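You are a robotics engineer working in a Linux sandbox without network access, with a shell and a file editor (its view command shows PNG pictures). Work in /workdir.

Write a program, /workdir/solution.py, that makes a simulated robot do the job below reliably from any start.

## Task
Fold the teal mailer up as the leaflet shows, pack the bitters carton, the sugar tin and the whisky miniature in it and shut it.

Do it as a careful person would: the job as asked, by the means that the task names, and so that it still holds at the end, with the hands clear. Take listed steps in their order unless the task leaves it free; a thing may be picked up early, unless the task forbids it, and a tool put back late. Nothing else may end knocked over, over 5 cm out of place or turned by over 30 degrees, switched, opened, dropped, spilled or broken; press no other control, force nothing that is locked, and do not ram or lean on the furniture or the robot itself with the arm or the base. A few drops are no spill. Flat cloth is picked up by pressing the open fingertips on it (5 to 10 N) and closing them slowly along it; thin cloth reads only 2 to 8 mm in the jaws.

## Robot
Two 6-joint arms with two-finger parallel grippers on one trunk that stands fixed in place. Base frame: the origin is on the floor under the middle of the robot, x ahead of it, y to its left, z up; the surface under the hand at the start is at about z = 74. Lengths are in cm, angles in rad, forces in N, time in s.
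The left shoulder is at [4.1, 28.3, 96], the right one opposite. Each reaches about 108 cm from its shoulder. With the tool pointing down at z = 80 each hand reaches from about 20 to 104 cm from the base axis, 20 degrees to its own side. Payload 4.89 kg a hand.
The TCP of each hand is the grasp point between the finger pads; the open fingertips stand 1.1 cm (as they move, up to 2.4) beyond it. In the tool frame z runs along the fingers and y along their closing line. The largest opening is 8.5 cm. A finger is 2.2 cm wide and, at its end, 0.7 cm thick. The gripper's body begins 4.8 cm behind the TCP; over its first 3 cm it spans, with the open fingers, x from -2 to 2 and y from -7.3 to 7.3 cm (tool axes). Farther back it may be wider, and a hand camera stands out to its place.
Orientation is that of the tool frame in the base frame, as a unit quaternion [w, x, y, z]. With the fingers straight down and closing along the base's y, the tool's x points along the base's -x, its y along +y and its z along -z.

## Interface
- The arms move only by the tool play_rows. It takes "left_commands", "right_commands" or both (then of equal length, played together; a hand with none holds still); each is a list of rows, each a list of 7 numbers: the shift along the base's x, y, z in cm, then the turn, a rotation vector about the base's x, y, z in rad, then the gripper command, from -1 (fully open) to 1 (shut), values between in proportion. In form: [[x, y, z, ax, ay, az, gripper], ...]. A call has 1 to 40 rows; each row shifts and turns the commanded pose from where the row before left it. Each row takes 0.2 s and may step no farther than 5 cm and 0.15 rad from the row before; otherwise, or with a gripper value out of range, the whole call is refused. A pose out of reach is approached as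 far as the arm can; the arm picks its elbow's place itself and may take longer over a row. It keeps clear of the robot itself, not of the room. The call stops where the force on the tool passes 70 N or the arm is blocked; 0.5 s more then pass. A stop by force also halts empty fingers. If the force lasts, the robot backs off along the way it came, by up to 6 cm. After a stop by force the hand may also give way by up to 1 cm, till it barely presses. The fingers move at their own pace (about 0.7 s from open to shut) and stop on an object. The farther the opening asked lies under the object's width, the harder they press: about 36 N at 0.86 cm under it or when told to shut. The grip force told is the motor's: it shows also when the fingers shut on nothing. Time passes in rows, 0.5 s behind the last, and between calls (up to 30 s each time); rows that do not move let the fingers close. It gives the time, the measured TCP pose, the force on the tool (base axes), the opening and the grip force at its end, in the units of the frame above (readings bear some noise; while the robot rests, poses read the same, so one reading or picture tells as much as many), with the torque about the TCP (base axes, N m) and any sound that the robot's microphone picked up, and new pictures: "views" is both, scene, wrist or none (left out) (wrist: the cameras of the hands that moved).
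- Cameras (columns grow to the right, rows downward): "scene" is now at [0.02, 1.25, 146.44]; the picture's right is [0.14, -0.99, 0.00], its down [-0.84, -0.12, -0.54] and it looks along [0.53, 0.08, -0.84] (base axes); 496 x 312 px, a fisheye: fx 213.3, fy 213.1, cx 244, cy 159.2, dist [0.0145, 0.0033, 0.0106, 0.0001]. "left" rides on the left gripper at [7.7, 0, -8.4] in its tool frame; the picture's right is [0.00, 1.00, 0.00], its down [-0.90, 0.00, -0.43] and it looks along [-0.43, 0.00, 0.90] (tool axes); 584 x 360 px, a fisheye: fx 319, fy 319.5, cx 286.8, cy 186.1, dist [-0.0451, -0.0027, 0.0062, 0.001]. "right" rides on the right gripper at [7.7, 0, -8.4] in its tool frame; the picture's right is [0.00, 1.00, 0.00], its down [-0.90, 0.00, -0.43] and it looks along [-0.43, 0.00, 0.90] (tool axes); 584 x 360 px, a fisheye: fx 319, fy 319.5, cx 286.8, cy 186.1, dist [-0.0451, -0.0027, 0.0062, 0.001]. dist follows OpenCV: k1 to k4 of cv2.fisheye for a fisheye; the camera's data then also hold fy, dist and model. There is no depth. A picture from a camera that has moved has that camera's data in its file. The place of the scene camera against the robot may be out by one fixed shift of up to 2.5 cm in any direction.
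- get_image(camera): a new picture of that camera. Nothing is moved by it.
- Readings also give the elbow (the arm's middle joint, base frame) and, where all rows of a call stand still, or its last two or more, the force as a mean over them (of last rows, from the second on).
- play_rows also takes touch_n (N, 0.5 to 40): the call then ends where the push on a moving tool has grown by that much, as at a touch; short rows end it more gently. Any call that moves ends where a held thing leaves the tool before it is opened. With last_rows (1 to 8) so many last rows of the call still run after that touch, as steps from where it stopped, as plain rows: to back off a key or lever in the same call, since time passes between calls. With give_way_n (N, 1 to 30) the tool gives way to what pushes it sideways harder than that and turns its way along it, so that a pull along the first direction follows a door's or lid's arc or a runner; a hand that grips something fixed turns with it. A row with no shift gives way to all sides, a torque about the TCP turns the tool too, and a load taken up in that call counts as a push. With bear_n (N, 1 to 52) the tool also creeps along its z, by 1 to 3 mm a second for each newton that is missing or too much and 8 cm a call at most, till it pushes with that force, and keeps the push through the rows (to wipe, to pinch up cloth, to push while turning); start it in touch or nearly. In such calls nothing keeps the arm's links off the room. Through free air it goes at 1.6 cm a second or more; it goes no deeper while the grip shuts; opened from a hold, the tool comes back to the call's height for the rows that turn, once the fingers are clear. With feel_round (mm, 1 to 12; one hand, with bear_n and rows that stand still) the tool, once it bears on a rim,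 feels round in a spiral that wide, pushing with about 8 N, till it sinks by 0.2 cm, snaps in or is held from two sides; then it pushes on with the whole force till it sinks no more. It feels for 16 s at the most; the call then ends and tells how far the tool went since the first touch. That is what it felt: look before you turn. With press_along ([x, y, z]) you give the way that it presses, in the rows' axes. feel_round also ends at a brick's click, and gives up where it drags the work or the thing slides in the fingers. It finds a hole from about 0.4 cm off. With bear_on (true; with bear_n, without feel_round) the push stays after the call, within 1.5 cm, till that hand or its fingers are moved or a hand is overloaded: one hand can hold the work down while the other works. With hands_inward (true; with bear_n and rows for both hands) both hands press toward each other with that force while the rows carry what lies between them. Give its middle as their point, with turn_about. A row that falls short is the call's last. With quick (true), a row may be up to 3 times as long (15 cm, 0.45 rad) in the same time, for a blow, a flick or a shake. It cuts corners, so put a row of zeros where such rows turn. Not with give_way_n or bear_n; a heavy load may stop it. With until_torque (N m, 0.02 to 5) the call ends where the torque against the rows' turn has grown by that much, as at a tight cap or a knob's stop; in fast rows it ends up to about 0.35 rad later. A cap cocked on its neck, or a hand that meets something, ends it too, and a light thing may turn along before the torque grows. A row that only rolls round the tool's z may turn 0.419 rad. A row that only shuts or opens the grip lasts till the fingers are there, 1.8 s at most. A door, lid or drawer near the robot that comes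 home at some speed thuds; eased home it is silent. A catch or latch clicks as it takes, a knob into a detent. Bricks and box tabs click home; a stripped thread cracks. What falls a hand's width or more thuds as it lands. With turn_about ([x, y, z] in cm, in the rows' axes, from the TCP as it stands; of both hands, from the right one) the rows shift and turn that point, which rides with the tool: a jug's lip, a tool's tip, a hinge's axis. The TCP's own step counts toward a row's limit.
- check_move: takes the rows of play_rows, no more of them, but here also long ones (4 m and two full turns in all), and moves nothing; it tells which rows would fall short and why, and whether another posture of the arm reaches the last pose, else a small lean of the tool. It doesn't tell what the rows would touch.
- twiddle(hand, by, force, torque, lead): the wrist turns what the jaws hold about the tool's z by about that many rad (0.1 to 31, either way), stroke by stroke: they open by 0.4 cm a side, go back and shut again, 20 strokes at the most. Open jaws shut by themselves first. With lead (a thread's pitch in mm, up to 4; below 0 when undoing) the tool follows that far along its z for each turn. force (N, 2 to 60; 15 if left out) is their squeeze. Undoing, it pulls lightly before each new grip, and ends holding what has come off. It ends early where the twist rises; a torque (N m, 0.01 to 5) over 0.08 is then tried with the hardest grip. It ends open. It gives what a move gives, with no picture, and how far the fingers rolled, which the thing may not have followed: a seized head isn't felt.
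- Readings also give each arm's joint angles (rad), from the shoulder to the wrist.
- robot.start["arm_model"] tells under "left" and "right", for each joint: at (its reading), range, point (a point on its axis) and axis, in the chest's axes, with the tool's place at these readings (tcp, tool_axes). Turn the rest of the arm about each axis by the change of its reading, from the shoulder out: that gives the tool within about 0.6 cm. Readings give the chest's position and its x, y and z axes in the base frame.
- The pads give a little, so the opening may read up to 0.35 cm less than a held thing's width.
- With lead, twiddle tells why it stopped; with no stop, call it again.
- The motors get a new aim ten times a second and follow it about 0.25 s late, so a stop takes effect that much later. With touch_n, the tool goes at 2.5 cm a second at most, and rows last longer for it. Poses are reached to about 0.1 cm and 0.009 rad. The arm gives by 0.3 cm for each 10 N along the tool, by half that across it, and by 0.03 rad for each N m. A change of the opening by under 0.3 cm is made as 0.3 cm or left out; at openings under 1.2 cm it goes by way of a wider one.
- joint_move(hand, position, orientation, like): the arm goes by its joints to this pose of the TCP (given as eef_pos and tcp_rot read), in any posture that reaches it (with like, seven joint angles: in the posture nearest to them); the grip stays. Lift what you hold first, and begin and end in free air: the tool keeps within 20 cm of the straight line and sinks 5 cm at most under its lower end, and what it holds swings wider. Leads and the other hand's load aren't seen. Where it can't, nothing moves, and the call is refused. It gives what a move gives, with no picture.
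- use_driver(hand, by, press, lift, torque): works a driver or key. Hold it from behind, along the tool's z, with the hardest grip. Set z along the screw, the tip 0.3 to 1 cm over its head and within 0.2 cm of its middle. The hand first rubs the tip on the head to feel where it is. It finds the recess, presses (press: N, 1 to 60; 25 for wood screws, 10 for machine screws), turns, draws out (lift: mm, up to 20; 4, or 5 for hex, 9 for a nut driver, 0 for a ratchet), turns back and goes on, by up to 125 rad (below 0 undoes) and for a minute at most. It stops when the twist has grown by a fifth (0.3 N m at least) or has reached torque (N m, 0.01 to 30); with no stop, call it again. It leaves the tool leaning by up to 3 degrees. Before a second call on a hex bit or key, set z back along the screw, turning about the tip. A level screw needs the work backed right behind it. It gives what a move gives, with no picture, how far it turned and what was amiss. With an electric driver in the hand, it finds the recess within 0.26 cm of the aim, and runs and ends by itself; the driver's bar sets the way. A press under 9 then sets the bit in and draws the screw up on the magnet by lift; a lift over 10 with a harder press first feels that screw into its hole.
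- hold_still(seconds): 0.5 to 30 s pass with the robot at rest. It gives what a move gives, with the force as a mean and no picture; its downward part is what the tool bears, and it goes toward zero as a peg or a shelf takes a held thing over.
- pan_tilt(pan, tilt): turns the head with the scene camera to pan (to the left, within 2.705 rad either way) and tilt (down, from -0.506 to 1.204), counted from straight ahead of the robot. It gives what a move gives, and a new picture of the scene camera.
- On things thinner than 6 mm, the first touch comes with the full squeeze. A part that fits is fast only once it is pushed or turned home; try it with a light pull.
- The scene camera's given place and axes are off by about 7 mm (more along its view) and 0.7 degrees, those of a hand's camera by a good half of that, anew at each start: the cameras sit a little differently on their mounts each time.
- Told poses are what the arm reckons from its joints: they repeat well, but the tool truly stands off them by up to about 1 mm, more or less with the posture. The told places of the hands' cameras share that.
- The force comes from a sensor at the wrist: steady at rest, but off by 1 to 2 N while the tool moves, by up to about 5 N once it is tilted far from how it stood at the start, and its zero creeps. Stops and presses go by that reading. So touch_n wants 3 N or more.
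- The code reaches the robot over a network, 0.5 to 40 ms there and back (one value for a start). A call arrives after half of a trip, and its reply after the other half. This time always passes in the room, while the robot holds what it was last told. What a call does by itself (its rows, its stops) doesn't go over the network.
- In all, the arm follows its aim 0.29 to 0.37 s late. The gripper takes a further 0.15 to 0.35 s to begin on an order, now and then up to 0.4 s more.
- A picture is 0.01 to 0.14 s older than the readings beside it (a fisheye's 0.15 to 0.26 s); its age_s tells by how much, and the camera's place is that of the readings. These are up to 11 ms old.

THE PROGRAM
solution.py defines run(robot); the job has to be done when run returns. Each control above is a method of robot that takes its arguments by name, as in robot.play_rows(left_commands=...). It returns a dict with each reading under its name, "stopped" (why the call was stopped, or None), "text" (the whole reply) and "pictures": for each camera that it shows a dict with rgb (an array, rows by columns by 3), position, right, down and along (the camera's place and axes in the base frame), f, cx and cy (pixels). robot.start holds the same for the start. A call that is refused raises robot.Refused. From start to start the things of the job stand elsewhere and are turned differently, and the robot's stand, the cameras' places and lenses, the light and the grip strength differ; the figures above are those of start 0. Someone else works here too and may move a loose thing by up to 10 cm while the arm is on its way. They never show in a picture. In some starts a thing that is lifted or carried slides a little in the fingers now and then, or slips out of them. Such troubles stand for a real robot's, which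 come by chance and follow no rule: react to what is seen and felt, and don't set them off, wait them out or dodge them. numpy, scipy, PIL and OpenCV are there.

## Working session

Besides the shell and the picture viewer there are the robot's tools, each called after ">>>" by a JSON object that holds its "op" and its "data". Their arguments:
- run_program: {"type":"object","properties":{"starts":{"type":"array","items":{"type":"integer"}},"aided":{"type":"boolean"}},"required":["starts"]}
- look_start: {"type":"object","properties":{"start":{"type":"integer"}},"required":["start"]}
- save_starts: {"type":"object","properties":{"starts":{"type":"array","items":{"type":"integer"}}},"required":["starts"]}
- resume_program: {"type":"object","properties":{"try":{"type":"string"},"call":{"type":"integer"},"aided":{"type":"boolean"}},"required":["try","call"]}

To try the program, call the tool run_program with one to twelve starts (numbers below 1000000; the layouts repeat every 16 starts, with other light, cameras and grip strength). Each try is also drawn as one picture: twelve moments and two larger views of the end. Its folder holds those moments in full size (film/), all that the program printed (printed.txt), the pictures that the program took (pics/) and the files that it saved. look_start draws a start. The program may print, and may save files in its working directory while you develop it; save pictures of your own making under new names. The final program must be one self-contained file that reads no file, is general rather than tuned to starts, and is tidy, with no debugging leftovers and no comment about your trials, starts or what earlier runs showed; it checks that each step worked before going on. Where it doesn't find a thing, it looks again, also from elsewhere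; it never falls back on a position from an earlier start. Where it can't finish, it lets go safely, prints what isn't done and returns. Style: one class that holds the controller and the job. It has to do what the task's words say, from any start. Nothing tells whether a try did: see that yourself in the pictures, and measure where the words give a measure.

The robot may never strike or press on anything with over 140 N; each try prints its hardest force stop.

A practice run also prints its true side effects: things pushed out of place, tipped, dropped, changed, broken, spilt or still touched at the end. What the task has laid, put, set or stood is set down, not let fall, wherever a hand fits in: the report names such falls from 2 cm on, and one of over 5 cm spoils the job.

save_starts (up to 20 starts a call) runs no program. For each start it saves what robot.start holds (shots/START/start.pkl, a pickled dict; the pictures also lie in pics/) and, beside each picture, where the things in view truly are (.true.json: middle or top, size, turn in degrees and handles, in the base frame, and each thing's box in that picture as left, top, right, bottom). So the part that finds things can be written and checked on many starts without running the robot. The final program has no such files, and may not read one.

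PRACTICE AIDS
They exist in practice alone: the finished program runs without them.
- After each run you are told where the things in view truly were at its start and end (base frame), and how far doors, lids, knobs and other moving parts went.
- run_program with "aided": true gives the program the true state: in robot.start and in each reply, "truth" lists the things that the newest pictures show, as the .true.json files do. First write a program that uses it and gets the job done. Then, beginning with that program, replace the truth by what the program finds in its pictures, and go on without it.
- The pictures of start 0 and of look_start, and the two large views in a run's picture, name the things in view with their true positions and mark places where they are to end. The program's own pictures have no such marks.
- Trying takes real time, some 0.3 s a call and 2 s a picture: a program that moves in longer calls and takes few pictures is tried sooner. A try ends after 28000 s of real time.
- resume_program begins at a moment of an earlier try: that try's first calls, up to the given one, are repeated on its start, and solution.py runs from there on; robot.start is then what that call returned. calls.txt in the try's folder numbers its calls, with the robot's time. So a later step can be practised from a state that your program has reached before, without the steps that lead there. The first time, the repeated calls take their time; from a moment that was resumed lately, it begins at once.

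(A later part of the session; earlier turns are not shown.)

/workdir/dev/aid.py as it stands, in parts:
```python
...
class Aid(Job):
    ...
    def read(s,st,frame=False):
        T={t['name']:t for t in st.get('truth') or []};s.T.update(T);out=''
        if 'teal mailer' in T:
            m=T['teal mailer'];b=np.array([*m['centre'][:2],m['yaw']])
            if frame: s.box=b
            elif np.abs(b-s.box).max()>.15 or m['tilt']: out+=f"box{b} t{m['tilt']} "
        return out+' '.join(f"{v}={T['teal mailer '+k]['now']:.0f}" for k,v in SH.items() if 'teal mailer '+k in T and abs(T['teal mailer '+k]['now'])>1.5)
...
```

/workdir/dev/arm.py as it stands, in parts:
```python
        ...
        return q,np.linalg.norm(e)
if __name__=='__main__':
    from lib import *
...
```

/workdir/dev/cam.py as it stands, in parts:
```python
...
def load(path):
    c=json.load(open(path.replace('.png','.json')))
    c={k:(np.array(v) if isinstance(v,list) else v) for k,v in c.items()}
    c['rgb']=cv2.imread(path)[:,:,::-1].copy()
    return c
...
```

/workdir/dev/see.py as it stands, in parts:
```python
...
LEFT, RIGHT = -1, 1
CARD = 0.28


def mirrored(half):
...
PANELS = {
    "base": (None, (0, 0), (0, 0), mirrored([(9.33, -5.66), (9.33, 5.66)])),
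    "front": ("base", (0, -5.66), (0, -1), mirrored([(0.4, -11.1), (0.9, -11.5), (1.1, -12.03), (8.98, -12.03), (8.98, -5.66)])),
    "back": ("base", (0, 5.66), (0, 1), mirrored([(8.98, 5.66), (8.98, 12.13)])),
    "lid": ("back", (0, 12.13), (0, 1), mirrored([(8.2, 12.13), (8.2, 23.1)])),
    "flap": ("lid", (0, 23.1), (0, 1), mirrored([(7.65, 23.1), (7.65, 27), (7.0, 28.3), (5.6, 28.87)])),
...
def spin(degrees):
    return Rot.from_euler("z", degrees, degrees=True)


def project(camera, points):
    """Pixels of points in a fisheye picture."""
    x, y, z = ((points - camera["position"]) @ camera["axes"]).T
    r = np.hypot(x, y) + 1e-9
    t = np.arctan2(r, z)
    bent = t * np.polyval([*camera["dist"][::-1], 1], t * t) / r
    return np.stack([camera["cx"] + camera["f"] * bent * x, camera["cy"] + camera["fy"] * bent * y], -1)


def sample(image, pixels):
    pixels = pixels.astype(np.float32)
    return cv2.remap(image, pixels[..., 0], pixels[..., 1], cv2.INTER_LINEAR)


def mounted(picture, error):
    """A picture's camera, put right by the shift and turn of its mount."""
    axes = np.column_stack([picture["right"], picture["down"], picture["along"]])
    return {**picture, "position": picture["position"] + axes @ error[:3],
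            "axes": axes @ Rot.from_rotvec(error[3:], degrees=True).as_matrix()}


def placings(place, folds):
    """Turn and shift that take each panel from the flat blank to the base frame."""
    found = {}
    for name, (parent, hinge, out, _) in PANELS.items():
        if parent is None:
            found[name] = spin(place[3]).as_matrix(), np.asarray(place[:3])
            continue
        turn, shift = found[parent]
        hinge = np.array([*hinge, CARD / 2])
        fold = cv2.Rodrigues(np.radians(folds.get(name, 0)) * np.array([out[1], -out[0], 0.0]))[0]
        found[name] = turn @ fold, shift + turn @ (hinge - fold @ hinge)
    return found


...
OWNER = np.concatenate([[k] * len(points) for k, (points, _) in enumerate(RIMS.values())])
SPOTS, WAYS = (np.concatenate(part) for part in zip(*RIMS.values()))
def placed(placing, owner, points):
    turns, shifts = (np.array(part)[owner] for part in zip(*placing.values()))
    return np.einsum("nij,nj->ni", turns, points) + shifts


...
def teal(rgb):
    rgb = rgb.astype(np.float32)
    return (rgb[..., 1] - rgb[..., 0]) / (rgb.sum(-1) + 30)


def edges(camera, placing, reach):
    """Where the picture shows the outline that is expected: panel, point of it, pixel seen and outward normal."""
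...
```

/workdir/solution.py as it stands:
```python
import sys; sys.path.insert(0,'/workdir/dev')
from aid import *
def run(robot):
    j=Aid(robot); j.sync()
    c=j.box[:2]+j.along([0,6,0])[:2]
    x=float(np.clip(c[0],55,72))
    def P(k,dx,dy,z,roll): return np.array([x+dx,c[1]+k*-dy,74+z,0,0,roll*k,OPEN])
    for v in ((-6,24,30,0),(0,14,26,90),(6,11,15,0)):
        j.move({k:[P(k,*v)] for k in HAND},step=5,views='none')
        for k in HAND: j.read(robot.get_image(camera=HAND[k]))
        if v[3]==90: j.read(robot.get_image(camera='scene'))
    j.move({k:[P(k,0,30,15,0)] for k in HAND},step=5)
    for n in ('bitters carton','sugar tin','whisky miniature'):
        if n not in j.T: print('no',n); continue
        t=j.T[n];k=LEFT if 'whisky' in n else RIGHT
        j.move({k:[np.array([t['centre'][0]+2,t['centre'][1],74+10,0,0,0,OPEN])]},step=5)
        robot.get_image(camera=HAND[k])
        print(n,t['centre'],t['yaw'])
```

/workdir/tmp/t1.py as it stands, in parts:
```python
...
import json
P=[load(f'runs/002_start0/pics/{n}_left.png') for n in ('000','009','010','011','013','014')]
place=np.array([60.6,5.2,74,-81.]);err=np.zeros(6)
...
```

View /workdir/tmp/m.png

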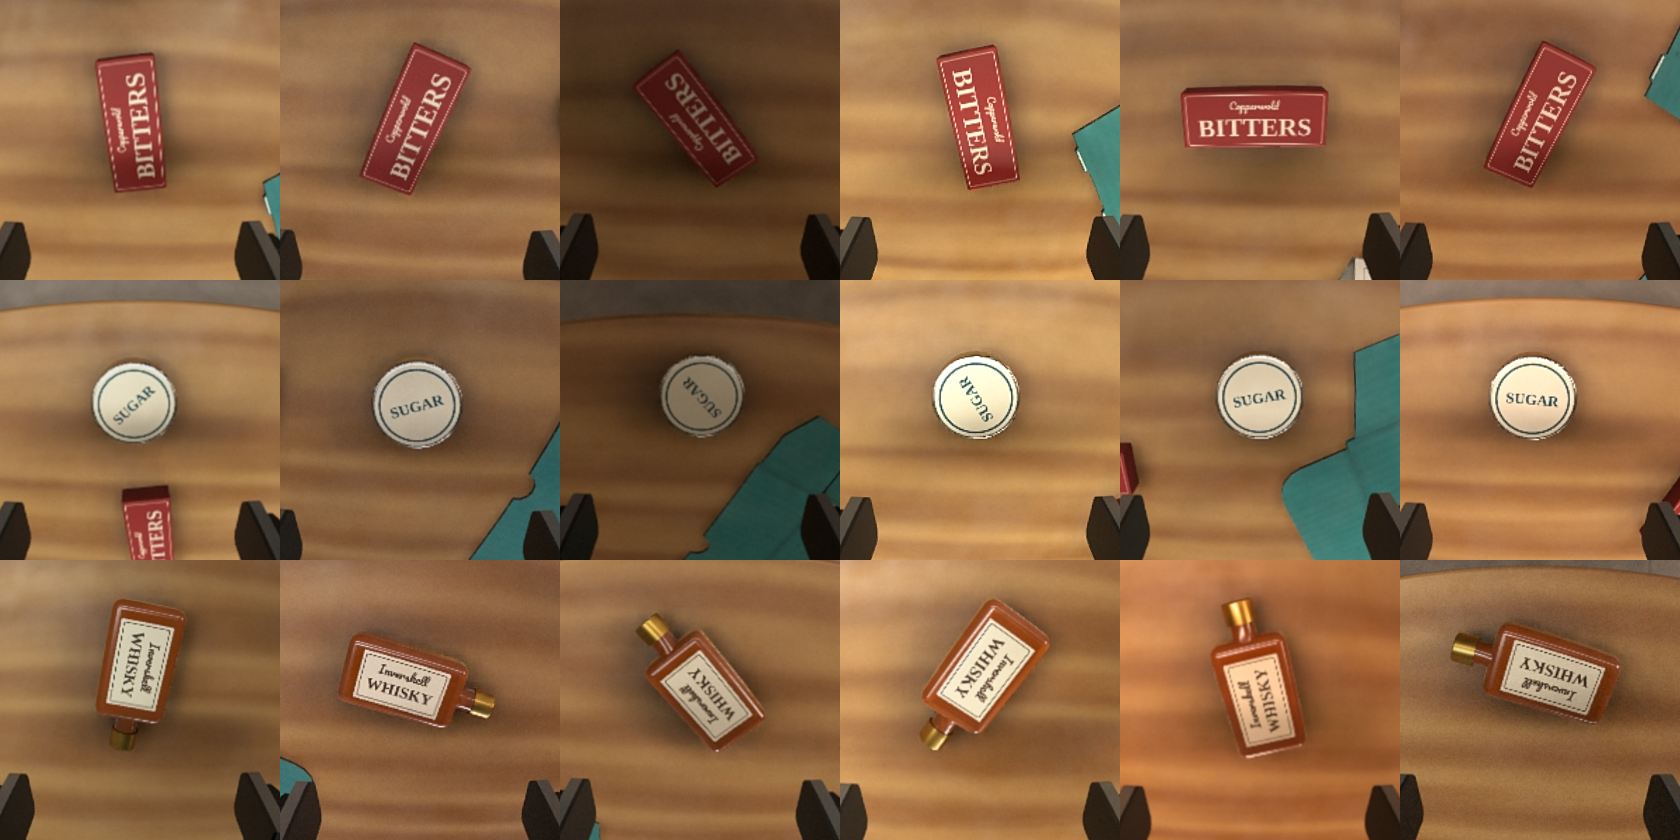

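```bash
cd /workdir; cat >> dev/see.py <<'E'


def top_view(camera, middle, size, step, z):
    """The picture laid on a level plane, indexed by x and y; unseen parts are black. Also gives the grid."""
    axes = [c + np.arange(-n, n + 1) * step for c, n in zip(middle, np.round(np.divide(size, 2 * step)))]
    grid = np.stack(np.meshgrid(*axes, [z], indexing="ij"), -1)[:, :, 0]
    pixels = project(camera, grid.reshape(-1, 3)).reshape(*grid.shape[:2], 2)
    return sample(camera["rgb"], pixels).astype(np.float32), grid


def stamp(outlines, yaw, step, radius, grow=0.0):
    """Outlines drawn, turned and grown, on a grid like that of a top view."""
    half = int(radius / step)
    mask = np.zeros((4 * (2 * half + 1),) * 2, np.uint8)
    for outline in outlines:
        points = np.array(outline) @ spin(yaw).as_matrix()[:2, :2].T
        points = np.round(((points[:, ::-1] / step + half) * 4 + 1.5) * 16).astype(np.int32)
        cv2.fillPoly(mask, [points], 255, shift=4)
        if grow:
            cv2.polylines(mask, [points], True, 255, int(8 * grow / step), shift=4)
    return cv2.resize(mask, (2 * half + 1,) * 2, interpolation=cv2.INTER_AREA).astype(np.float32) / 255


def correlate(image, kernel):
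    return cv2.filter2D(image, -1, kernel.astype(np.float32), borderType=cv2.BORDER_CONSTANT)


def search_blank(cameras, table):
    """The place of the flat blank on the table, roughly, and how well it fits there."""
    votes = counts = 0
    for camera in cameras:
        view, grid = top_view(camera, (70, 0), (120, 160), 1.0, table)
        seen = view.sum(-1) > 130
        votes = votes + seen * np.where(teal(view) > 0.08, 1.0, -1.0)
        counts = counts + seen
    votes = (votes / np.maximum(counts, 1)).astype(np.float32)
    outlines = [panel[3] for panel in PANELS.values()]
    best = (-1, None)
    for yaw in range(-180, 180, 3):
        shape = stamp(outlines, yaw, 1.0, 34)
        ring = stamp(outlines, yaw, 1.0, 34, 3) - shape
        score = correlate(votes, shape / shape.sum() - ring / ring.sum()) / 2
        if score.max() > best[0]:
            best = (score.max(), np.array([*grid.reshape(-1, 3)[score.argmax()], yaw]))
    return best
E
cat > tmp/t3.py <<'E'
import sys;sys.path.insert(0,'dev')
from see import *
from cam import load
import pickle,json,time,glob
from scipy.optimize import least_squares
np.set_printoptions(precision=2,suppress=True,linewidth=200)
def truth(k):
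    T={}
    for f in glob.glob(f'shots/{k%16}/pics/*.true.json'):
        d=json.load(open(f)); d=d if isinstance(d,list) else d['things']
        T.update({t['name']:t for t in d})
    m=T['teal mailer'];b=np.array([*m['centre'][:2],m['yaw']],float)
    try:
        d=np.array(T['teal mailer right inner wall']['centre'])-T['teal mailer left inner wall']['centre'];b[2]=np.degrees(np.arctan2(d[1],d[0]))
    except KeyError: pass
    return b,T
if __name__=='__main__':
  for k in range(16):
    s=pickle.load(open(f'shots/{k}/start.pkl','rb'));t=time.time()
    sc,pl=search_blank([mounted(p,np.zeros(6)) for p in s['pictures'].values()],74)
    print(k,round(sc,2),pl[[0,1,3]]-truth(k)[0],round(time.time()-t,2))
E
python3 tmp/t3.py
cat > tmp/t4.py <<'E'
import sys;sys.path.insert(0,'tmp')
from t3 import *
def calib(P,N):
    names=['left','right','scene'];sig=np.array([[.4]*6,[.4]*6,[2,2,2,.7,.7,.7]]).ravel()
    sc,place=search_blank([mounted(p,np.zeros(6)) for p in P[:3]],74);v=np.r_[place[[0,1,3]],np.zeros(18)]
    M=lambda v,n:v[3+6*names.index(n):][:6]
    for reach in (16,8,4,3):
        pl=placings([v[0],v[1],74,v[2]],{})
        E=[edges(mounted(p,M(v,n)),pl,reach if n!='scene' else reach//2+1) for p,n in zip(P,N)]
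        def res(v):
            pl=placings([v[0],v[1],74,v[2]],{})
            return np.concatenate([np.sum((project(mounted(p,M(v,c)),placed(pl,o,q))-s)*n,1) for p,c,(o,q,s,n) in zip(P,N,E)]+[v[3:]/sig])
        r=least_squares(res,v,loss='cauchy',f_scale=reach/4,max_nfev=12);v=r.x
    return v,[len(e[0]) for e in E],np.median(np.abs(r.fun))
if __name__=='__main__':
  for k in (1,2,3,4,8,14):
    fs=sorted(glob.glob(f'runs/036_start{k}/pics/*.png'))[:-3];fs.pop(3);t=time.time()
    v,n,m=calib([load(f) for f in fs],[f[:-4].split('_')[-1] for f in fs])
    print(k,v[:3]-truth(k)[0],v[3:9],v[9:15],v[15:],n,round(m,2),round(time.time()-t,1))
    np.save(f'tmp/cal{k}.npy',v)
E
python3 tmp/t4.py
```

```text
0 0.76 [ 0.4 -0.2  0.4] 0.28
1 0.81 [-0.2  -0.3   0.24] 0.27
2 0.76 [ 0.8  0.3 -1. ] 0.28
3 0.78 [ 0.1  0.  -1. ] 0.28
4 0.89 [-0.3 -0.3  0. ] 0.27
5 0.88 [ 0.   -0.2   1.33] 0.27
6 0.65 [ 0.6  -0.5  -0.04] 0.28
7 0.86 [ 0.8   0.1  -0.61] 0.29
8 0.87 [-0.1  0.1 -2. ] 0.28
9 0.79 [ 0.8   0.3  -0.63] 0.27
10 0.87 [0.5  0.2  0.87] 0.28
11 0.85 [ 0.9  -0.6   1.83] 0.28
12 0.83 [0.4 0.1 0. ] 0.29
13 0.83 [ 0.   -0.4   0.63] 0.28
14 0.87 [-0.2  -0.3   0.42] 0.3
15 0.83 [-0.1  -0.7  -1.09] 0.3
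1 [-0.07  0.13  0.03] [-0.15 -0.03 -0.33 -0.35  0.2   0.38] [ 0.19 -0.26 -0.09 -0.45  0.11  0.06] [ 0.03  1.43  2.12  0.07  0.14 -0.37] [330, 286, 335, 342, 316, 341, 340, 337, 263, 268] 0.25 1.2
2 [-0.08 -0.08  0.23] [-0.25 -0.18 -0.27 -0.15 -0.09 -0.28] [ 0.07 -0.2   0.94  0.08  0.35 -0.14] [-0.81  1.19  2.01  0.01 -0.19  0.12] [331, 271, 321, 334, 326, 332, 339, 319, 258, 254] 0.24 1.1
3 [-0.04  0.01  0.5 ] [-0.01  0.15 -0.48  0.74  0.07 -0.68] [-0.24  0.09 -0.27 -0.49  0.28 -0.54] [ 1.18  1.07  2.12 -0.24 -0.02 -0.82] [326, 312, 316, 347, 330, 312, 292, 337, 270, 188] 0.29 1.1
4 [-0.04  0.03  0.54] [ 0.03 -0.38  0.71 -0.54  0.21  0.05] [-0.24  0.08  0.26 -0.18  0.16 -0.04] [ 0.43  1.3   1.11  0.91 -0.4  -0.5 ] [298, 310, 334, 339, 322, 320, 317, 331, 205, 209] 0.32 1.2
8 [-0.03  0.07 -0.39] [-0.04 -0.19  0.62 -0.19 -0.12  0.14] [ 0.09  0.27  0.36 -0.    0.38  0.26] [ 0.78  0.02  1.14  0.34  0.05 -0.43] [341, 287, 348, 344, 324, 340, 325, 351, 220, 236] 0.28 1.1
14 [-0.2   0.    0.11] [-0.04  0.14  0.83 -0.05  0.1  -0.29] [ 0.13 -0.18  0.21 -0.38  0.07 -0.19] [-0.21  0.84  1.19  0.19 -0.17 -0.09] [346, 335, 338, 335, 339, 319, 353, 337, 217, 209] 0.24 1.2
```

```bash
cd /workdir; cat >> dev/see.py <<'E'


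def colours(view):
    """Redness, blueness and brightness, as logarithms counted from those of the wood."""
    red, green, blue = np.moveaxis(np.log(view + 4), -1, 0)
    tones = np.stack([red - green, blue - green, green], -1)
    wood = (red - blue > 0.6) & (red - green < 0.7) & (view.sum(-1) > 110)
    return tones - (np.median(tones[wood], 0) if wood.any() else 0)


def table_edge(cameras, table, y):
    """The x at which the floor gives way to wood; None if no camera looks down past the edge."""
    found = []
    for camera in cameras:
        view, grid = top_view(camera, (50, y), (50, 90), 0.1, table)
        view, xs = view[:, ::10], grid[:, 0, 0]
        tones = colours(view)
        wood = np.clip(1.5 + 3.3 * (tones[..., 0] - tones[..., 1]), 0, 1)
        wood[(teal(view) > 0.02) | (view.sum(-1) < 90)] = np.nan
        sums = np.cumsum(np.nan_to_num(wood - 0.5), 0)
        rise = sums[60:] - 2 * sums[30:-30] + sums[:-60]
        found += [x for x, step in zip(xs[30 + rise.argmax(0)], rise.max(0)) if step > 22 and x < camera["position"][0]]
    return np.median(found) if len(found) > 20 else None
E
cat > tmp/t5.py <<'E'
import sys;sys.path.insert(0,'tmp')
from t3 import *
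def cams(k):
    v=np.load(f'tmp/cal{k}.npy');names=['left','right','scene']
    fs=sorted(glob.glob(f'runs/036_start{k}/pics/*.png'))
    return [mounted(load(f),v[3+6*names.index(f[:-4].split('_')[-1]):][:6]) for f in fs],fs
if __name__=='__main__':
  C=[mounted(load(f'runs/002_start0/pics/{n}_left.png'),np.array([.1,.28,-.52,-.21,-.13,-.41])) for n in ('000','009','010','011','013')]
  print([table_edge([c],74,0) for c in C])
  rows=[]
  for k in (1,2,3,4,8,14):
    C,fs=cams(k);b,T=truth(k)
    print(k,[(lambda e:e and round(e,1))(table_edge([c],74,b[1])) for c in C])
    col=[]
    for c,n in zip(C[-3:],('bitters carton','sugar tin','whisky miniature')):
        t=T[n];R=spin(t['yaw']).as_matrix()
        c2={**c,'position':(c['position']-[*t['centre'][:2],0])@R,'axes':R.T@c['axes']}
        v,g=top_view(c2,(0,0),(12,8),.05,t['foot_top_z'][1]);col.append(v)
        f=colours(v)
        if k in(1,3,8):print('   ',n,{'b':[f[120,105],f[120,60]],'s':[f[120,105],f[100,60]],'w':[f[70,80],f[100,80+36],f[185,80],f[205,80]]}[n[0]])
    rows.append(np.vstack(col))
  rows.append(np.mean(rows,0))
  im=np.hstack(rows)[:,:,::-1].astype(np.uint8).copy()
  for i in range(3):
    for d in range(-5,6): cv2.line(im,(6*161,i*241+120+20*d),(6*161+(12 if d else 30),i*241+120+20*d),(255,255,0))
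    for d in range(-3,4): cv2.line(im,(6*161+80+20*d,i*241),(6*161+80+20*d,i*241+10),(255,255,0))
  cv2.imwrite('tmp/m.png',cv2.resize(im,None,fx=1.4,fy=1.4))
  np.save('tmp/mean.npy',rows[-1])
E
python3 tmp/t5.py
```

```text
[None, np.float64(48.1), np.float64(48.0), np.float64(48.0), None]
1 [None, None, None, None, np.float64(57.9), np.float64(57.8), np.float64(57.9), np.float64(58.0), None, None, None, None, np.float64(57.9), None]
    bitters carton [array([ 0.57,  0.3 , -0.49], dtype=float32), array([ 0.48,  0.28, -0.35], dtype=float32)]
    sugar tin [array([-0.26,  0.29,  0.72], dtype=float32), array([-0.23,  0.26,  0.42], dtype=float32)]
    whisky miniature [array([-0.32,  0.34,  0.93], dtype=float32), array([ 0.38, -0.6 , -0.37], dtype=float32), array([ 0.17, -0.74, -0.78], dtype=float32), array([-0.08, -0.52, -0.41], dtype=float32)]
2 [None, None, None, None, np.float64(57.9), np.float64(57.9), np.float64(58.0), np.float64(58.0), None, None, None, None, np.float64(58.0), None]
3 [np.float64(47.7), None, None, None, None, np.float64(48.0), np.float64(47.9), np.float64(48.0), None, None, None, None, None, None]
    bitters carton [array([ 0.75,  0.29, -0.79], dtype=float32), array([ 0.67,  0.31, -0.71], dtype=float32)]
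    sugar tin [array([-0.26,  0.32,  0.65], dtype=float32), array([-0.26,  0.31,  0.67], dtype=float32)]
    whisky miniature [array([-0.24,  0.26,  0.63], dtype=float32), array([ 0.11, -0.05, -0.34], dtype=float32), array([ 0.39, -0.64, -0.6 ], dtype=float32), array([-0.01, -0.67, -0.31], dtype=float32)]
4 [np.float64(53.0), None, None, None, None, None, np.float64(52.9), np.float64(52.8), None, None, None, None, None, None]
8 [None, None, None, None, None, None, np.float64(43.0), np.float64(43.0), None, None, None, None, None, None]
    bitters carton [array([ 0.54,  0.26, -0.54], dtype=float32), array([-0.05,  0.3 ,  0.54], dtype=float32)]
    sugar tin [array([-0.24,  0.26,  0.7 ], dtype=float32), array([-0.24,  0.26,  0.73], dtype=float32)]
    whisky miniature [array([-0.24,  0.26,  0.54], dtype=float32), array([ 0.33, -0.31, -0.51], dtype=float32), array([0.03, 0.21, 0.06], dtype=float32), array([-0.35, -0.05,  0.83], dtype=float32)]
14 [np.float64(42.9), np.float64(42.8), None, None, None, np.float64(42.8), np.float64(42.8), np.float64(42.9), None, None, None, None, np.float64(42.7), np.float64(42.7)]
```

View /workdir/tmp/m.png

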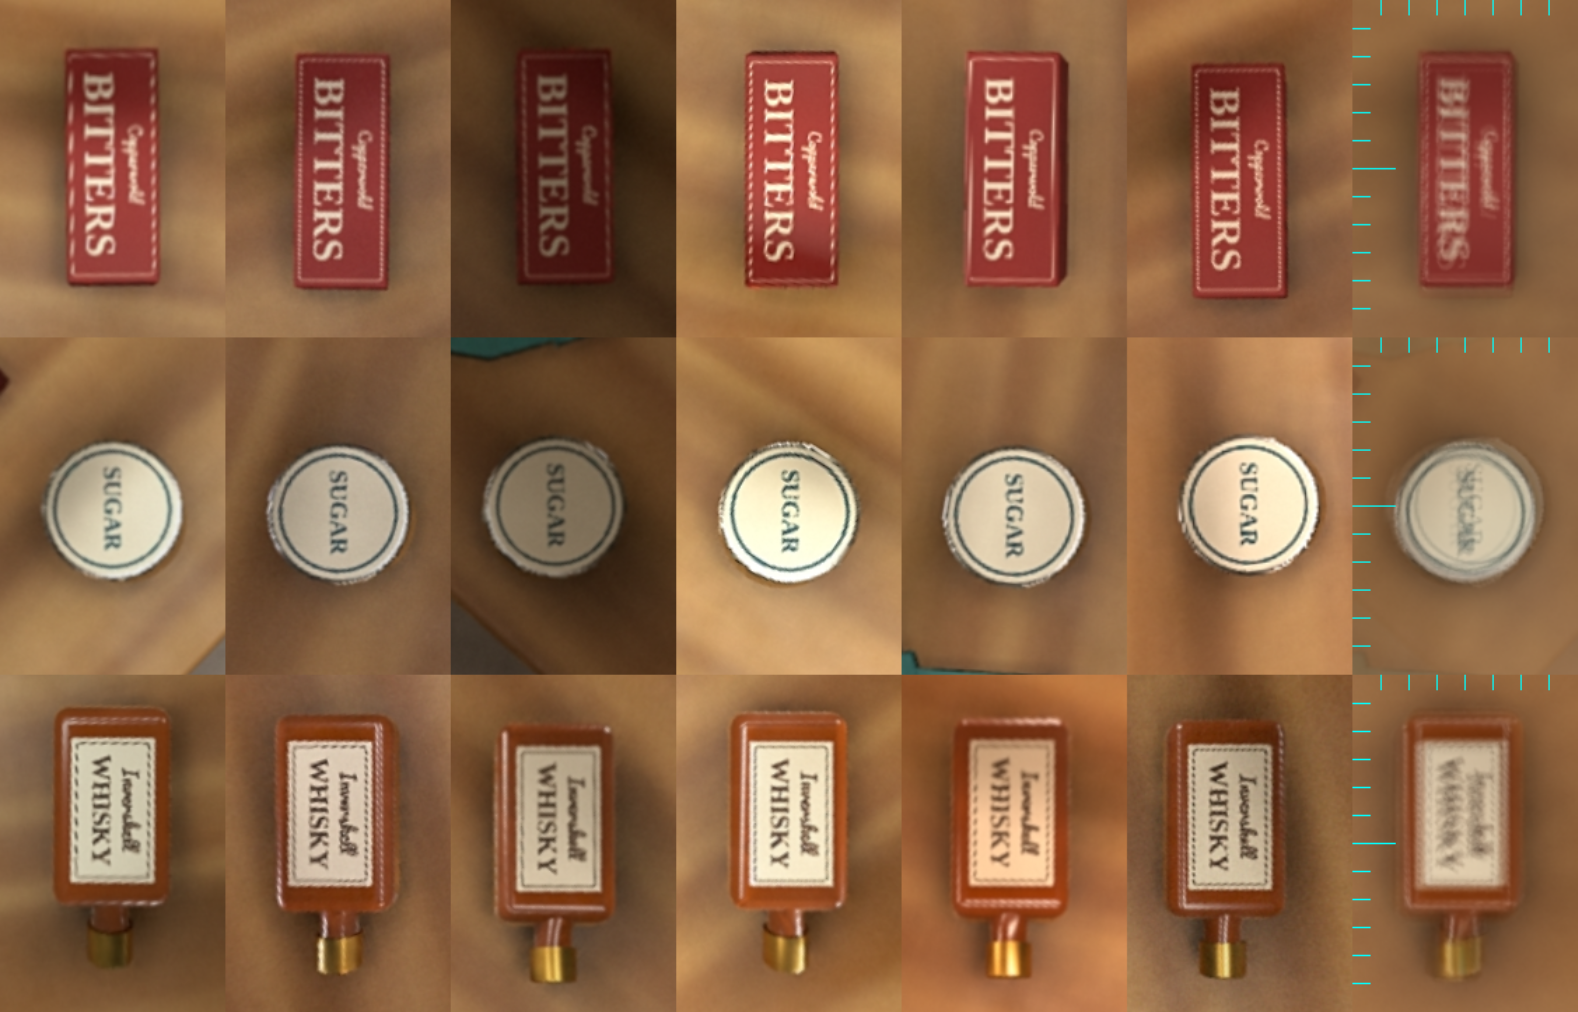

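```bash
cd /workdir
for r in 027 028 034; do echo == $r; cut -c1-230 runs/${r}_start0/printed.txt | head -24; done; cat runs/034_start0/solution.py; sed -n 1,12p runs/028_start0/solution.py
```

```text
== 027
[6] 143: l[-7.16 2.91 4.11]F[-2.2 -0. 1.3]w0.0 box[ 55. 1.4 -91. ] t0 B=130
[9] over: l[-7.19 1.85 3.24]F[-1.2 11. 39.9]w0.0 box[ 54.8 1.4 -91. ] t1 B=145 LO=2 RO=-4 RI=2 LBe=-15 RBe=-16
[12] crept: l[-7.19 1.85 3.24]F[-1.2 11. 39.9]w0.0 box[ 54.8 1.4 -91. ] t2 B=146 LO=3 RO=-6 RT=2 RI=3 LBe=-20 RBe=-24
[16] back: l[-20.08 9.11 5.24]F[-0.5 -2. -0.5]w0.0 box[ 54.8 1.3 -91. ] t0 LBe=-6 RBe=-10
[17] sync [ 54.8   1.3 -91. ] LBe=-6 RBe=-10
[24] sync [ 50.9   2.9 -90. ] LBe=-6 RBe=-10
[29] over: l[-4.97 -2.7 2.57]F[-2. -8.6 10. ]w0.0 F=143 B=81 LFe=-17 RFe=-17 LBe=-6 RBe=-10
[33] back: l[-23.95 -6.09 17.98]F[ 0.1 -0.7 -0.2]w0.0 F=85 B=81 RFe=-8 LBe=-6 RBe=-10
[34] sync [ 51.    2.9 -90. ] F=85 B=81 RFe=-8 LBe=-6 RBe=-10
[37] pinched: l[-23.94 -6.15 17.97]F[ 0. -0.9 -0.3]w0.0 r[ 3.08 -5.63 2.85]F[0.5 0.6 0.9]w0.3 F=90 B=80 LFe=-8 RFe=-8 RBe=-10
[39] moved: l[-23.94 -11.16 17.98]F[ 0.1 -0.9 -0.2]w0.0 r[ 3.02 -5.65 2.8 ]F[ 1. -2.1 10.7]w0.3 F=90 B=80 LFe=-8 RFe=-8 RBe=-10
[42] ear over: l[-6.23 2.55 2.98]F[-2.4 -2.4 0. ]w0.0 r[ 3.21 -5.63 2.7 ]F[ 4. -0.3 6.5]w0.3 box[ 56.1 2.6 -91. ] t0 F=90 B=80 LFe=-8 RFe=-8 LBe=138 LW=84
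[47] ear over: l[-6.23 -2.56 3. ]F[-1.9 -0.5 0.3]w0.0 r[ 3.12 -5.63 2.72]F[ 1.4 -0.4 7. ]w0.3 F=90 B=79 LFe=150 RFe=-8 LBe=81 LW=87
[51] ears: l[-6.35 -3.48 7.94]F[-1.1 -1.7 -0.6]w0.0 r[ 3.11 -5.64 2.71]F[1.3 0.2 6. ]w0.3 F=90 B=78 LFe=89 RFe=-8 LBe=81 LW=60
== 028
[3] ear over: l[-6.1 2.84 2.97]F[-1.8 -1.7 -0.3]w0.0 box[ 56. 2.8 -91. ] t0 F=90 B=80 LFe=-8 RFe=-8 LBe=145
[8] ear over: l[-6.14 -2.37 3. ]F[-1.3 -0.4 -0.1]w0.0 F=90 B=76 LFe=149 RFe=-8 LBe=84
[12] ears: l[-19.46 -3.03 5.97]F[-0.3 -2.2 -0.3]w0.0 F=90 B=75 LFe=87 RFe=-8 LBe=84 RBe=-10
[15] seat: l[-7.08 6.41 6.65]F[ 0.3 -1.8 -0.4]w0.0 box[ 55.9 3. -90. ] t1 F=90 B=92 LFe=87 RFe=-8 LBe=84 RBe=-10
[17] seated: l[-20.08 10.42 4.94]F[-0.3 -3.1 -0.4]w0.0 F=90 B=85 LFe=87 RFe=-8 RBe=-10
[19] rocked: l[-26.97 0.02 3.67]F[-0.8 -3. -0.5]w0.0 box[ 56.1 2.6 -90. ] t12 F=90 B=84 RO=8 RT=3 LFe=87 RFe=-9 LBe=84 RBe=-9
[22] borne: l[-20.99 -0.02 2.61]F[-1.2 -2.7 -0.7]w0.0 F=90 B=84 LO=14 LT=8 LI=7 LFe=87 RFe=-9 LBe=84 RBe=-9
[24] raised: l[-11.41 0.01 11.4 ]F[-0.1 -0.8 0.2]w0.0 F=90 B=83 LO=82 LT=6 LI=5 LFe=89 RFe=-9 LBe=88
[28] over 89: l[-7.48 0.01 7.41]F[ 0.1 -0. 1.6]w6.0 F=90 B=82 LO=90 LT=70 LI=14 LFe=90 RFe=-9 LBe=90
[31] over 110: l[-7.16 0.03 5.72]F[ 0.1 -0.4 2.8]w5.2 F=90 B=83 LO=90 LT=82 LI=22 LFe=90 RFe=-9 LBe=90
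[34] over 130: l[-7.44 -0.05 4.19]F[ 0.7 -0.2 2.2]w4.4 F=90 B=84 LO=90 LT=88 LI=36 LFe=90 RFe=-9 LBe=90
[37] over 150: l[-8.02 0.03 3.08]F[ 1.5 -0.4 2. ]w3.2 F=90 B=84 LO=90 LT=92 LI=55 LFe=90 RFe=-9 LBe=90
[40] over 170: l[-8.58 0.01 2.69]F[ 3.9 -3.2 10.4]w2.1 F=90 B=85 LO=89 LT=93 LI=70 LFe=90 RFe=-9 LBe=89
[43] over 180: l[-8.81 0.04 2.72]F[10.5 -2.3 13.3]w1.8 box[ 56. 3.1 -90. ] t0 F=90 B=85 LO=89 LT=83 LI=84 LFe=90 RFe=-9 LBe=89
[46] squeezed: l[-8.84 0.05 2.72]F[ 8.7 -2.3 14.1]w1.8 box[ 56. 3.1 -90. ] t0 F=90 B=85 LO=89 LT=82 LI=86 LFe=90 RFe=-9 LBe=89
[49] released: l[-9.01 0.05 2.86]F[ 0.4 -0.3 0.2]w3.0 F=90 B=84 LO=90 LT=69 LI=109 LFe=90 RFe=-9 LBe=90
== 034
[2] again: r[ 9.05 -0.24 3.04]F[-1.5 -0.3 6.8]w0.9 F=90 LO=90 LT=91 LI=88 RO=90 RT=69 RI=111 LFe=90 RFe=90 RBe=90
[4] open: r[ 9.05 -0.24 3.12]F[-0.5 0.5 1.3]w3.0 F=90 LO=90 LT=91 LI=88 RO=90 RT=78 RI=101 LFe=90 RFe=90 RBe=90
   ! 6 heard: click, click
[7] x 8.8: r[10.25 -2.75 1.41]F[-4.9 -0.2 1.3]w3.1 box[ 56.2 2.9 -90. ] t0 F=90 B=89 LO=90 LT=91 LI=88 RO=90 RT=80 RI=100 LFe=90 RFe=90 RBe=90
[9] x 9.1: r[10.4 -2.8 1.45]F[-8.3 -1.2 1.4]w3.1 box[ 56.2 2.8 -90. ] t0 F=90 B=89 LO=90 LT=91 LI=88 RO=90 RT=80 RI=100 LFe=90 RFe=90 RBe=90
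[11] x 9.4: r[10.55 -2.81 1.42]F[-11.7 -1.5 2.6]w3.1 box[ 56.2 2.7 -90. ] t0 F=90 B=89 LO=90 LT=91 LI=88 RO=90 RT=80 RI=100 LFe=90 RFe=90 RBe=90
[13] x 9.7: r[10.7 -2.8 1.49]F[-15.8 -2. 3.1]w3.2 box[ 56.2 2.6 -90. ] t0 F=90 B=89 LO=90 LT=91 LI=88 RO=90 RT=80 RI=100 LFe=90 RFe=90 RBe=90
[15] x 10.0: r[10.88 -2.82 1.55]F[-19.6 -2.4 3.2]w3.3 box[ 56.2 2.4 -90. ] t1 F=90 B=89 LO=90 LT=91 LI=88 RO=90 RT=80 RI=100 LFe=90 RFe=90 RBe=90
[17] down: r[10.91 -2.72 1.12]F[-19.3 -1.8 11.9]w3.3 box[ 56.2 2.4 -90. ] t0 F=90 B=89 LO=90 LT=91 LI=88 RO=90 RT=80 RI=100 LFe=90 RFe=90 RBe=90
[20] off: r[9.11 0.03 8.32]F[0.1 0.1 1.1]w0.0 F=90 LO=90 LT=91 LI=88 RO=90 RT=80 RI=99 LFe=90 RFe=90 RBe=90
[22] pressed: r[8.95 0.05 6.73]F[ 1.7 -7.2 33. ]w0.0 F=90 LO=90 LT=91 LI=88 RO=90 RT=93 RI=87 LFe=90 RFe=90 RBe=90
[27] sync [ 56.3   3.2 -90. ] LO=90 LT=91 LI=88 RO=90 RT=92 RI=88 LFe=90 RFe=90 RBe=90
import sys; sys.path.insert(0,'/workdir/dev')
from aid import *
def run(robot):
    j=Aid(robot); j.box=np.array([56.2,3.1,-90]); j.aim[LEFT][6]=0
    j.show=(RIGHT,); side=RIGHT
    j.grip(side,0); j.note('again')
    j.grip(side,3); j.note('open')
    P=lambda x,z:j.at([side*x,-2.8,z],(-side*6,0),0,3,(0,side*1.5))
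    j.move({side:[P(7.7,3),P(7.7,1.4)]},step=1)
    for x in (8.8,9.1,9.4,9.7,10.0):
        j.move({side:[P(x,1.4)]},step=.2,wait=2);j.note(f'x {x}')
    j.move({side:[P(10,.6)]},step=.2,wait=2);j.note('down')
    j.move({side:[P(7.7,.9),P(7.7,8.5),j.at([9,0,8.5])]},step=2);j.grip(side,0);j.note('off')
    j.move({side:[j.at([9,0,z]) for z in (7.1,6.7,6.3,5.9,5.5)]},step=1,wait=4);j.note('pressed')
    j.move({side:[j.at([9,0,10]),j.standby(RIGHT)]})
    j.leave_front_wall(LEFT)
    j.sync()
import sys; sys.path.insert(0,'/workdir/dev')
from aid import *
def run(robot):
    j=Aid(robot); j.box=np.array([56.0,2.9,-90]); j.aim[RIGHT]=j.pinch(RIGHT,2.5); j.aim[LEFT][6]=0
    j.show=(LEFT,)
    j.fold_ears(LEFT)
    j.seat_back_wall(LEFT)
    j.raise_side_flap(LEFT)
    j.cams=('scene','left')
    j.roll_side_wall(LEFT)
```

```bash
cd /workdir; python3 - <<'E'
s=open('dev/see.py').read()
a=s.index('def search_blank');b=s.index('def colours')
s=s[:a]+'''def votes(rgb):
    """1 where a pixel is teal, -1 where it is not, 0 where it is too dark to tell."""
    return np.where(teal(rgb) > 0.08, 1.0, -1.0 * (rgb.sum(-1) > 150))


def search_mailer(cameras, folds, yaws):
    """The place at which the mailer, folded so, covers most teal; good to a centimetre."""
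    points = placed(placings((0, 0, 0), folds), OWNER, SPOTS + 0.8 * np.cross([0, 0, 1], WAYS))[::3]
    heights = 2 * np.round((points[:, 2] - TABLE) / 2)
    maps = {z: np.mean([votes(top_view(camera, (65, 0), (130, 150), 1.0, TABLE + z)) for camera in cameras], 0) for z in set(heights)}
    best = (-np.inf, None)
    for yaw in yaws:
        cells = np.round(spin(yaw).apply(points)[:, :2]).astype(int) + 35
        score = sum(maps[z][i:i + 61, j:j + 81] for z, (i, j) in zip(heights, cells))
        if score.max() > best[0]:
            best = (score.max(), np.array([*np.add(np.unravel_index(score.argmax(), score.shape), (35, -40)), yaw], float))
    return best[1]


def tones(rgb):
    """Redness, blueness and brightness, as logarithms."""
    red, green, blue = np.moveaxis(np.log(rgb + 4.0), -1, 0)
    return np.stack([red - green, blue - green, green], -1)


def against_wood(camera, view):
    """The tones of a view, counted from those of the wood in the same picture."""
    every = tones(camera["rgb"][::4, ::4]).reshape(-1, 3)
    wood = (every[:, 0] - every[:, 1] > 0.55) & (every[:, 0] < 0.8) & (every[:, 2] > 3.4)
    return np.moveaxis(tones(view) - np.median(every[wood] if wood.any() else every, 0), -1, 0)


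def table_edge(cameras):
    """The x at which the floor gives way to wood; None if no camera looks down past the edge."""
    found = []
    for camera in cameras:
        view = top_view(camera, (50, 0), (50, 90), 0.1, TABLE)[:, ::10]
        red, blue, _ = against_wood(camera, view)
        wood = np.clip(1 + 3.3 * (red - blue), -0.5, 0.5) * (teal(view) < 0.02) * (view.sum(-1) > 90)
        sums = np.cumsum(wood, 0)
        rise = sums[60:] - 2 * sums[30:-30] + sums[:-60]
        found += [x for x, step in zip(28.05 + 0.1 * rise.argmax(0), rise.max(0)) if step > 22 and x < camera["position"][0]]
    return np.median(found) if len(found) > 20 else None


def block(low, high, half):
    return [(low, -half), (high, -half), (high, half), (low, half)]


DISC = [(2.5 * np.cos(a), 2.5 * np.sin(a)) for a in np.linspace(0, 2 * np.pi, 24, endpoint=False)]
# Name -> length, width, height, the turn after which it looks the same, and its coloured parts from the top one down.
THINGS = {
    "sugar tin": (5.2, 5.2, 1.8, 1, {"cream": [DISC], "amber": []}),
    "bitters carton": (8.5, 3.4, 1.8, 180, {"red": [block(-4.25, 4.25, 1.7)]}),
    "whisky miniature": (9.6, 4.4, 2.1, 360, {"cream": [block(-3.7, 1.55, 1.5)], "amber": [block(-4.7, 2.4, 2.1), block(2.4, 4.8, 0.7)]}),
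}


def search_thing(name, camera, middle, size, step, yaws, level=TABLE):
    """How well the thing matches (0 to 1) and its x, y and turn, for each of its likely places in a picture."""
    view = top_view(camera, middle, size, step, level + THINGS[name][2])
    red, blue, bright = against_wood(camera, view)
    lit = np.clip(2 * bright + 2, 0, 1)
    shares = {"red": np.clip((red + blue - 0.25) / 0.3, 0, 1) * (red > 0.1) * (view.sum(-1) > 50),
              "amber": np.clip((red - blue - 0.15) / 0.3, 0, 1) * (blue < 0.1) * (view.sum(-1) > 50),
              "cream": np.clip((blue - red - 0.15) / 0.2, 0, 1) * (red > -0.6) * (blue < 0.7) * lit}
    parts = THINGS[name][4]
    everything = sum(parts.values(), [])
    scores = []
    for yaw in yaws:
        field, covered, score = stamp(everything, yaw, step, 7, 1.0), 0, 0
        for colour, outlines in parts.items():
            shape = np.clip(stamp(outlines, yaw, step, 7) - covered, 0, 1)
            covered = covered + shape
            score = score + correlate(shares[colour], shape / (shape.sum() + 1e-6) - (field - shape) / (field - shape).sum())
        scores.append(score / sum(map(bool, parts.values())))
    k, i, j = np.unravel_index(np.argmax(scores), np.shape(scores))
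    x, y = middle + step * (np.array([i, j]) - np.array(view.shape[:2]) // 2)
    return scores[k][i, j], np.array([x, y, yaws[k]])
'''
s=s.replace("CARD = 0.28\n","CARD = 0.28\nTABLE = 74.0\n")
s=s.replace("spin(place[3]).as_matrix(), np.asarray(place[:3])","spin(place[2]).as_matrix(), np.array([*place[:2], TABLE])")
s=s.replace("unseen parts are black. Also gives the grid.","unseen parts are black.").replace("return sample(camera[\"rgb\"], pixels).astype(np.float32), grid","return sample(camera[\"rgb\"], pixels).astype(np.float32)")
s=s.replace("return cv2.filter2D(image, -1,","return cv2.filter2D(image.astype(np.float32), -1,")
open('dev/see.py','w').write(s)
E
cat > tmp/t6.py <<'E'
import sys;sys.path.insert(0,'tmp')
from t5 import *
w=lambda a,m:(a+m/2)%m-m/2
def show(n,c,T,*a):
    sc,p=search_thing(n,c,*a);t=T[n];d=p[:2]-t['centre'][:2]
    return sc,d,w(p[2]-t['yaw'],THINGS[n][3])
for k in range(16):
    s=pickle.load(open(f'shots/{k}/start.pkl','rb'));b,T=truth(k);C=[mounted(p,np.zeros(6)) for p in s['pictures'].values()];t0=time.time()
    out=f'{k:2d} {search_mailer(C,{},range(-180,180,3))-b}'.ljust(24)
    for n in THINGS:
        out+=' |'
        for c in C:
            sc,d,a=show(n,c,T,(72,0),(60,130),.4,np.arange(0,THINGS[n][3],15))
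            out+=f" {sc:.2f}{' ' if np.hypot(*d)<4 else 'x'}{'r' if abs(a)>30 and np.hypot(*d)<4 else ' '}"
    print(out,round(time.time()-t0,1))
for k in (1,2,3,4,8,14):
    C,fs=cams(k);b,T=truth(k);out=f'{k:2d} {table_edge(C[6:8]):.1f}'
    for c,n in zip(C[-3:],('bitters carton','sugar tin','whisky miniature')):
        t0=time.time();sc,d,a=show(n,c,T,T[n]['centre'][:2],(20,20),.1,T[n]['yaw']+(np.r_[-8:9:2,172:189:2] if 'tin' not in n else np.zeros(1)))
        out+=f" | {sc:.2f} {d} {a:.0f} {time.time()-t0:.1f}s"
    print(out)
E
python3 tmp/t6.py
```

```text
 0 [ 1.4  0.8 -2.6]      | 0.70   0.83   0.84   | 0.73   0.65   0.61   | 0.45 r 0.46 r 0.41x  0.8
 1 [-0.2  -0.3   0.24]   | 0.73   0.82   0.41x  | 0.71   0.67   0.60   | 0.45 r 0.39x  0.43 r 0.8
 2 [-0.2  0.3 -1. ]      | 0.57   0.83   0.85   | 0.73   0.59   0.26x  | 0.42 r 0.43 r 0.56   0.9
 3 [1.1 0.  2. ]         | 0.63   0.85   0.88   | 0.65   0.64   0.56   | 0.41   0.40x  0.58   0.8
 4 [-0.3 -0.3  0. ]      | 0.62   0.81   0.58x  | 0.74   0.71   0.67   | 0.41 r 0.42 r 0.41 r 0.8
 5 [ 0.   -0.2   1.33]   | 0.65x  0.80   0.84   | 0.78   0.71   0.71   | 0.45   0.41x  0.52   1.1
 6 [-0.4  -0.5  -0.04]   | 0.61x  0.83   0.59x  | 0.62   0.68   0.01x  | 0.43 r 0.42x  0.58   1.1
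 7 [-0.2   0.1  -0.61]   | 0.58x  0.88   0.50x  | 0.72   0.65   0.72   | 0.44 r 0.40x  0.61   1.0
 8 [-0.1  0.1 -2. ]      | 0.72   0.80   0.80   | 0.68   0.81   0.40x  | 0.49   0.38x  0.59   1.2
 9 [ 0.8  -0.7  -0.63]   | 0.70   0.85   0.47x  | 0.71   0.70   0.66   | 0.44   0.44   0.61   0.9
10 [0.5  0.2  0.87]      | 0.65   0.83   0.58   | 0.72   0.70   0.70   | 0.44   0.42 r 0.36x  1.3
11 [-0.1   0.4  -1.17]   | 0.74   0.87   0.82   | 0.73   0.77   0.01x  | 0.48 r 0.42x  0.63   0.8
12 [-0.6  0.1  0. ]      | 0.73   0.63   0.79   | 0.71   0.44   0.59   | 0.44   0.38x  0.58   0.8
13 [ 0.   -0.4   0.63]   | 0.61   0.70   0.57   | 0.73   0.71   0.69   | 0.41 r 0.41 r 0.47   0.8
14 [-0.2  -0.3   0.42]   | 0.67x  0.77   0.58x  | 0.75   0.74   0.57   | 0.44   0.38x  0.56   0.8
15 [-0.1   0.3  -1.09]   | 0.67   0.88   0.85   | 0.70   0.70   0.17x  | 0.44 r 0.40x  0.52   0.8
 1 58.0 | 0.78 [0.1 0. ] 0 0.1s | 0.93 [-0.1  0.1] 0 0.0s | 0.81 [-0.1  0. ] 0 0.1s
 2 58.0 | 0.79 [-0.1 -0.1] 0 0.1s | 0.94 [-0.1  0.3] 0 0.0s | 0.72 [0.2 0. ] 0 0.1s
 3 48.0 | 0.79 [0.1 0. ] 0 0.1s | 0.94 [-0.2  0.2] 0 0.0s | 0.70 [-0.3  0. ] 0 0.1s
 4 53.0 | 0.80 [0.  0.1] 0 0.1s | 0.93 [-0.2 -0.1] 0 0.0s | 0.77 [0.1 0. ] 0 0.1s
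 8 43.0 | 0.76 [-0.1  0. ] 0 0.1s | 0.95 [-0.1  0.4] 0 0.0s | 0.72 [0.  0.1] 0 0.2s
14 43.0 | 0.82 [-0.4  0.2] 0 0.2s | 0.91 [-0.4  0. ] 0 0.0s | 0.72 [-0.5  0. ] -2 0.2s
```

```bash
cd /workdir; python3 - <<'E'
s=open('dev/see.py').read()
s=s.replace('{"cream": [DISC], "amber": []}','{"cream": [DISC]}')
s=s.replace('''stamp(everything, yaw, step, 7, 1.0), 0, 0''','''stamp(everything, yaw, step, 7, 1.0), 0, 1''')
s=s.replace('''            score = score + correlate(shares[colour], shape / (shape.sum() + 1e-6) - (field - shape) / (field - shape).sum())
        scores.append(score / sum(map(bool, parts.values())))''','''            score = score * correlate(shares[colour], shape / shape.sum() - (field - shape) / (field - shape).sum()).clip(0)
        scores.append(score ** (1 / len(parts)))''')
open('dev/see.py','w').write(s)
s=open('tmp/t6.py').read()
s=s.replace("""else ' '}"
""","""else ' '}"
            if np.hypot(*d)>4 and sc>.33: bad.append((k,n[:5],round(sc,2),(d+T[n]['centre'][:2]).round(),'wh' if np.hypot(*(d+T[n]['centre'][:2]-T['whisky miniature']['centre'][:2]))<4 else ''))
""").replace("for k in range(16):","bad=[]\nfor k in range(16):").replace("for k in (1,2,3","for b in bad: print(b)\nfor k in (1,2,3")
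open('tmp/t6.py','w').write(s)
E
python3 tmp/t6.py | cut -c1-3,24-200 | head -16; python3 tmp/t6.py | tail -n +17
```

```text
 0   | 0.70   0.84   0.84   | 0.73   0.65   0.61   | 0.33 r 0.36 r 0.18 r 1.6
 1   | 0.74   0.82   0.51x  | 0.71   0.67   0.60   | 0.37 r 0.11x  0.40 r 0.9
 2   | 0.62x  0.83   0.86   | 0.73   0.59   0.26x  | 0.37 r 0.35 r 0.52   0.8
 3   | 0.63   0.85   0.89   | 0.65   0.64   0.56   | 0.25   0.31   0.49   0.8
 4   | 0.66x  0.81   0.58x  | 0.74   0.71   0.67   | 0.35 r 0.38 r 0.35 r 1.0
 5   | 0.65x  0.81   0.84   | 0.78   0.71   0.71   | 0.32   0.32   0.41   1.4
 6   | 0.66x  0.85   0.63x  | 0.62   0.68   0.01x  | 0.34 r 0.17x  0.54   1.0
 7   | 0.61x  0.89   0.61x  | 0.72   0.65   0.72   | 0.32 r 0.15x  0.54   0.9
 8   | 0.72   0.80   0.81   | 0.68   0.81   0.40x  | 0.43   0.12x  0.53   0.8
 9   | 0.70   0.85   0.61x  | 0.71   0.70   0.66   | 0.39   0.36   0.55   0.8
10   | 0.68x  0.83   0.59   | 0.72   0.70   0.70   | 0.37   0.36 r 0.21x  0.8
11   | 0.74   0.88   0.82   | 0.73   0.77   0.01x  | 0.38 r 0.22x  0.61   1.0
12   | 0.73   0.63   0.80   | 0.71   0.44   0.59   | 0.39   0.10x  0.52   0.9
13   | 0.61   0.70   0.63x  | 0.73   0.71   0.69   | 0.34 r 0.34 r 0.41   0.8
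14   | 0.67x  0.77   0.62x  | 0.75   0.74   0.57   | 0.35   0.11x  0.46   0.9
15   | 0.67   0.89   0.85   | 0.70   0.70   0.17x  | 0.35 r 0.13x  0.39   0.8
(1, 'sugar', np.float32(0.51), array([82., 34.]), 'wh')
(2, 'sugar', np.float32(0.62), array([76., 33.]), 'wh')
(4, 'sugar', np.float32(0.66), array([79., 24.]), 'wh')
(4, 'sugar', np.float32(0.58), array([ 45., -33.]), '')
(5, 'sugar', np.float32(0.65), array([44., 63.]), '')
(6, 'sugar', np.float32(0.66), array([65., 38.]), '')
(6, 'sugar', np.float32(0.63), array([61., 35.]), 'wh')
(7, 'sugar', np.float32(0.61), array([74., 28.]), 'wh')
(7, 'sugar', np.float32(0.61), array([73., 28.]), 'wh')
(8, 'bitte', np.float32(0.4), array([ 70., -36.]), '')
(9, 'sugar', np.float32(0.61), array([53., 26.]), 'wh')
(10, 'sugar', np.float32(0.68), array([89., 28.]), 'wh')
(13, 'sugar', np.float32(0.63), array([74., 19.]), 'wh')
(14, 'sugar', np.float32(0.67), array([92., 25.]), '')
(14, 'sugar', np.float32(0.62), array([49., 33.]), 'wh')
 1 58.0 | 0.78 [0.1 0. ] 0 0.1s | 0.93 [-0.1  0.1] 0 0.0s | 0.80 [-0.1  0. ] 0 0.1s
 2 58.0 | 0.79 [-0.1 -0.1] 0 0.1s | 0.94 [-0.1  0.3] 0 0.0s | 0.70 [0.1 0. ] 0 0.1s
 3 48.0 | 0.79 [0.1 0. ] 0 0.1s | 0.94 [-0.2  0.2] 0 0.0s | 0.67 [-0.3  0. ] 0 0.1s
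 4 53.0 | 0.80 [0.  0.1] 0 0.1s | 0.93 [-0.2 -0.1] 0 0.0s | 0.75 [0. 0.] 0 0.1s
 8 43.0 | 0.76 [-0.1  0. ] 0 0.1s | 0.95 [-0.1  0.4] 0 0.0s | 0.70 [0.  0.1] 0 0.1s
14 43.0 | 0.82 [-0.4  0.2] 0 0.1s | 0.91 [-0.4  0. ] 0 0.0s | 0.71 [-0.5  0. ] -2 0.1s
```

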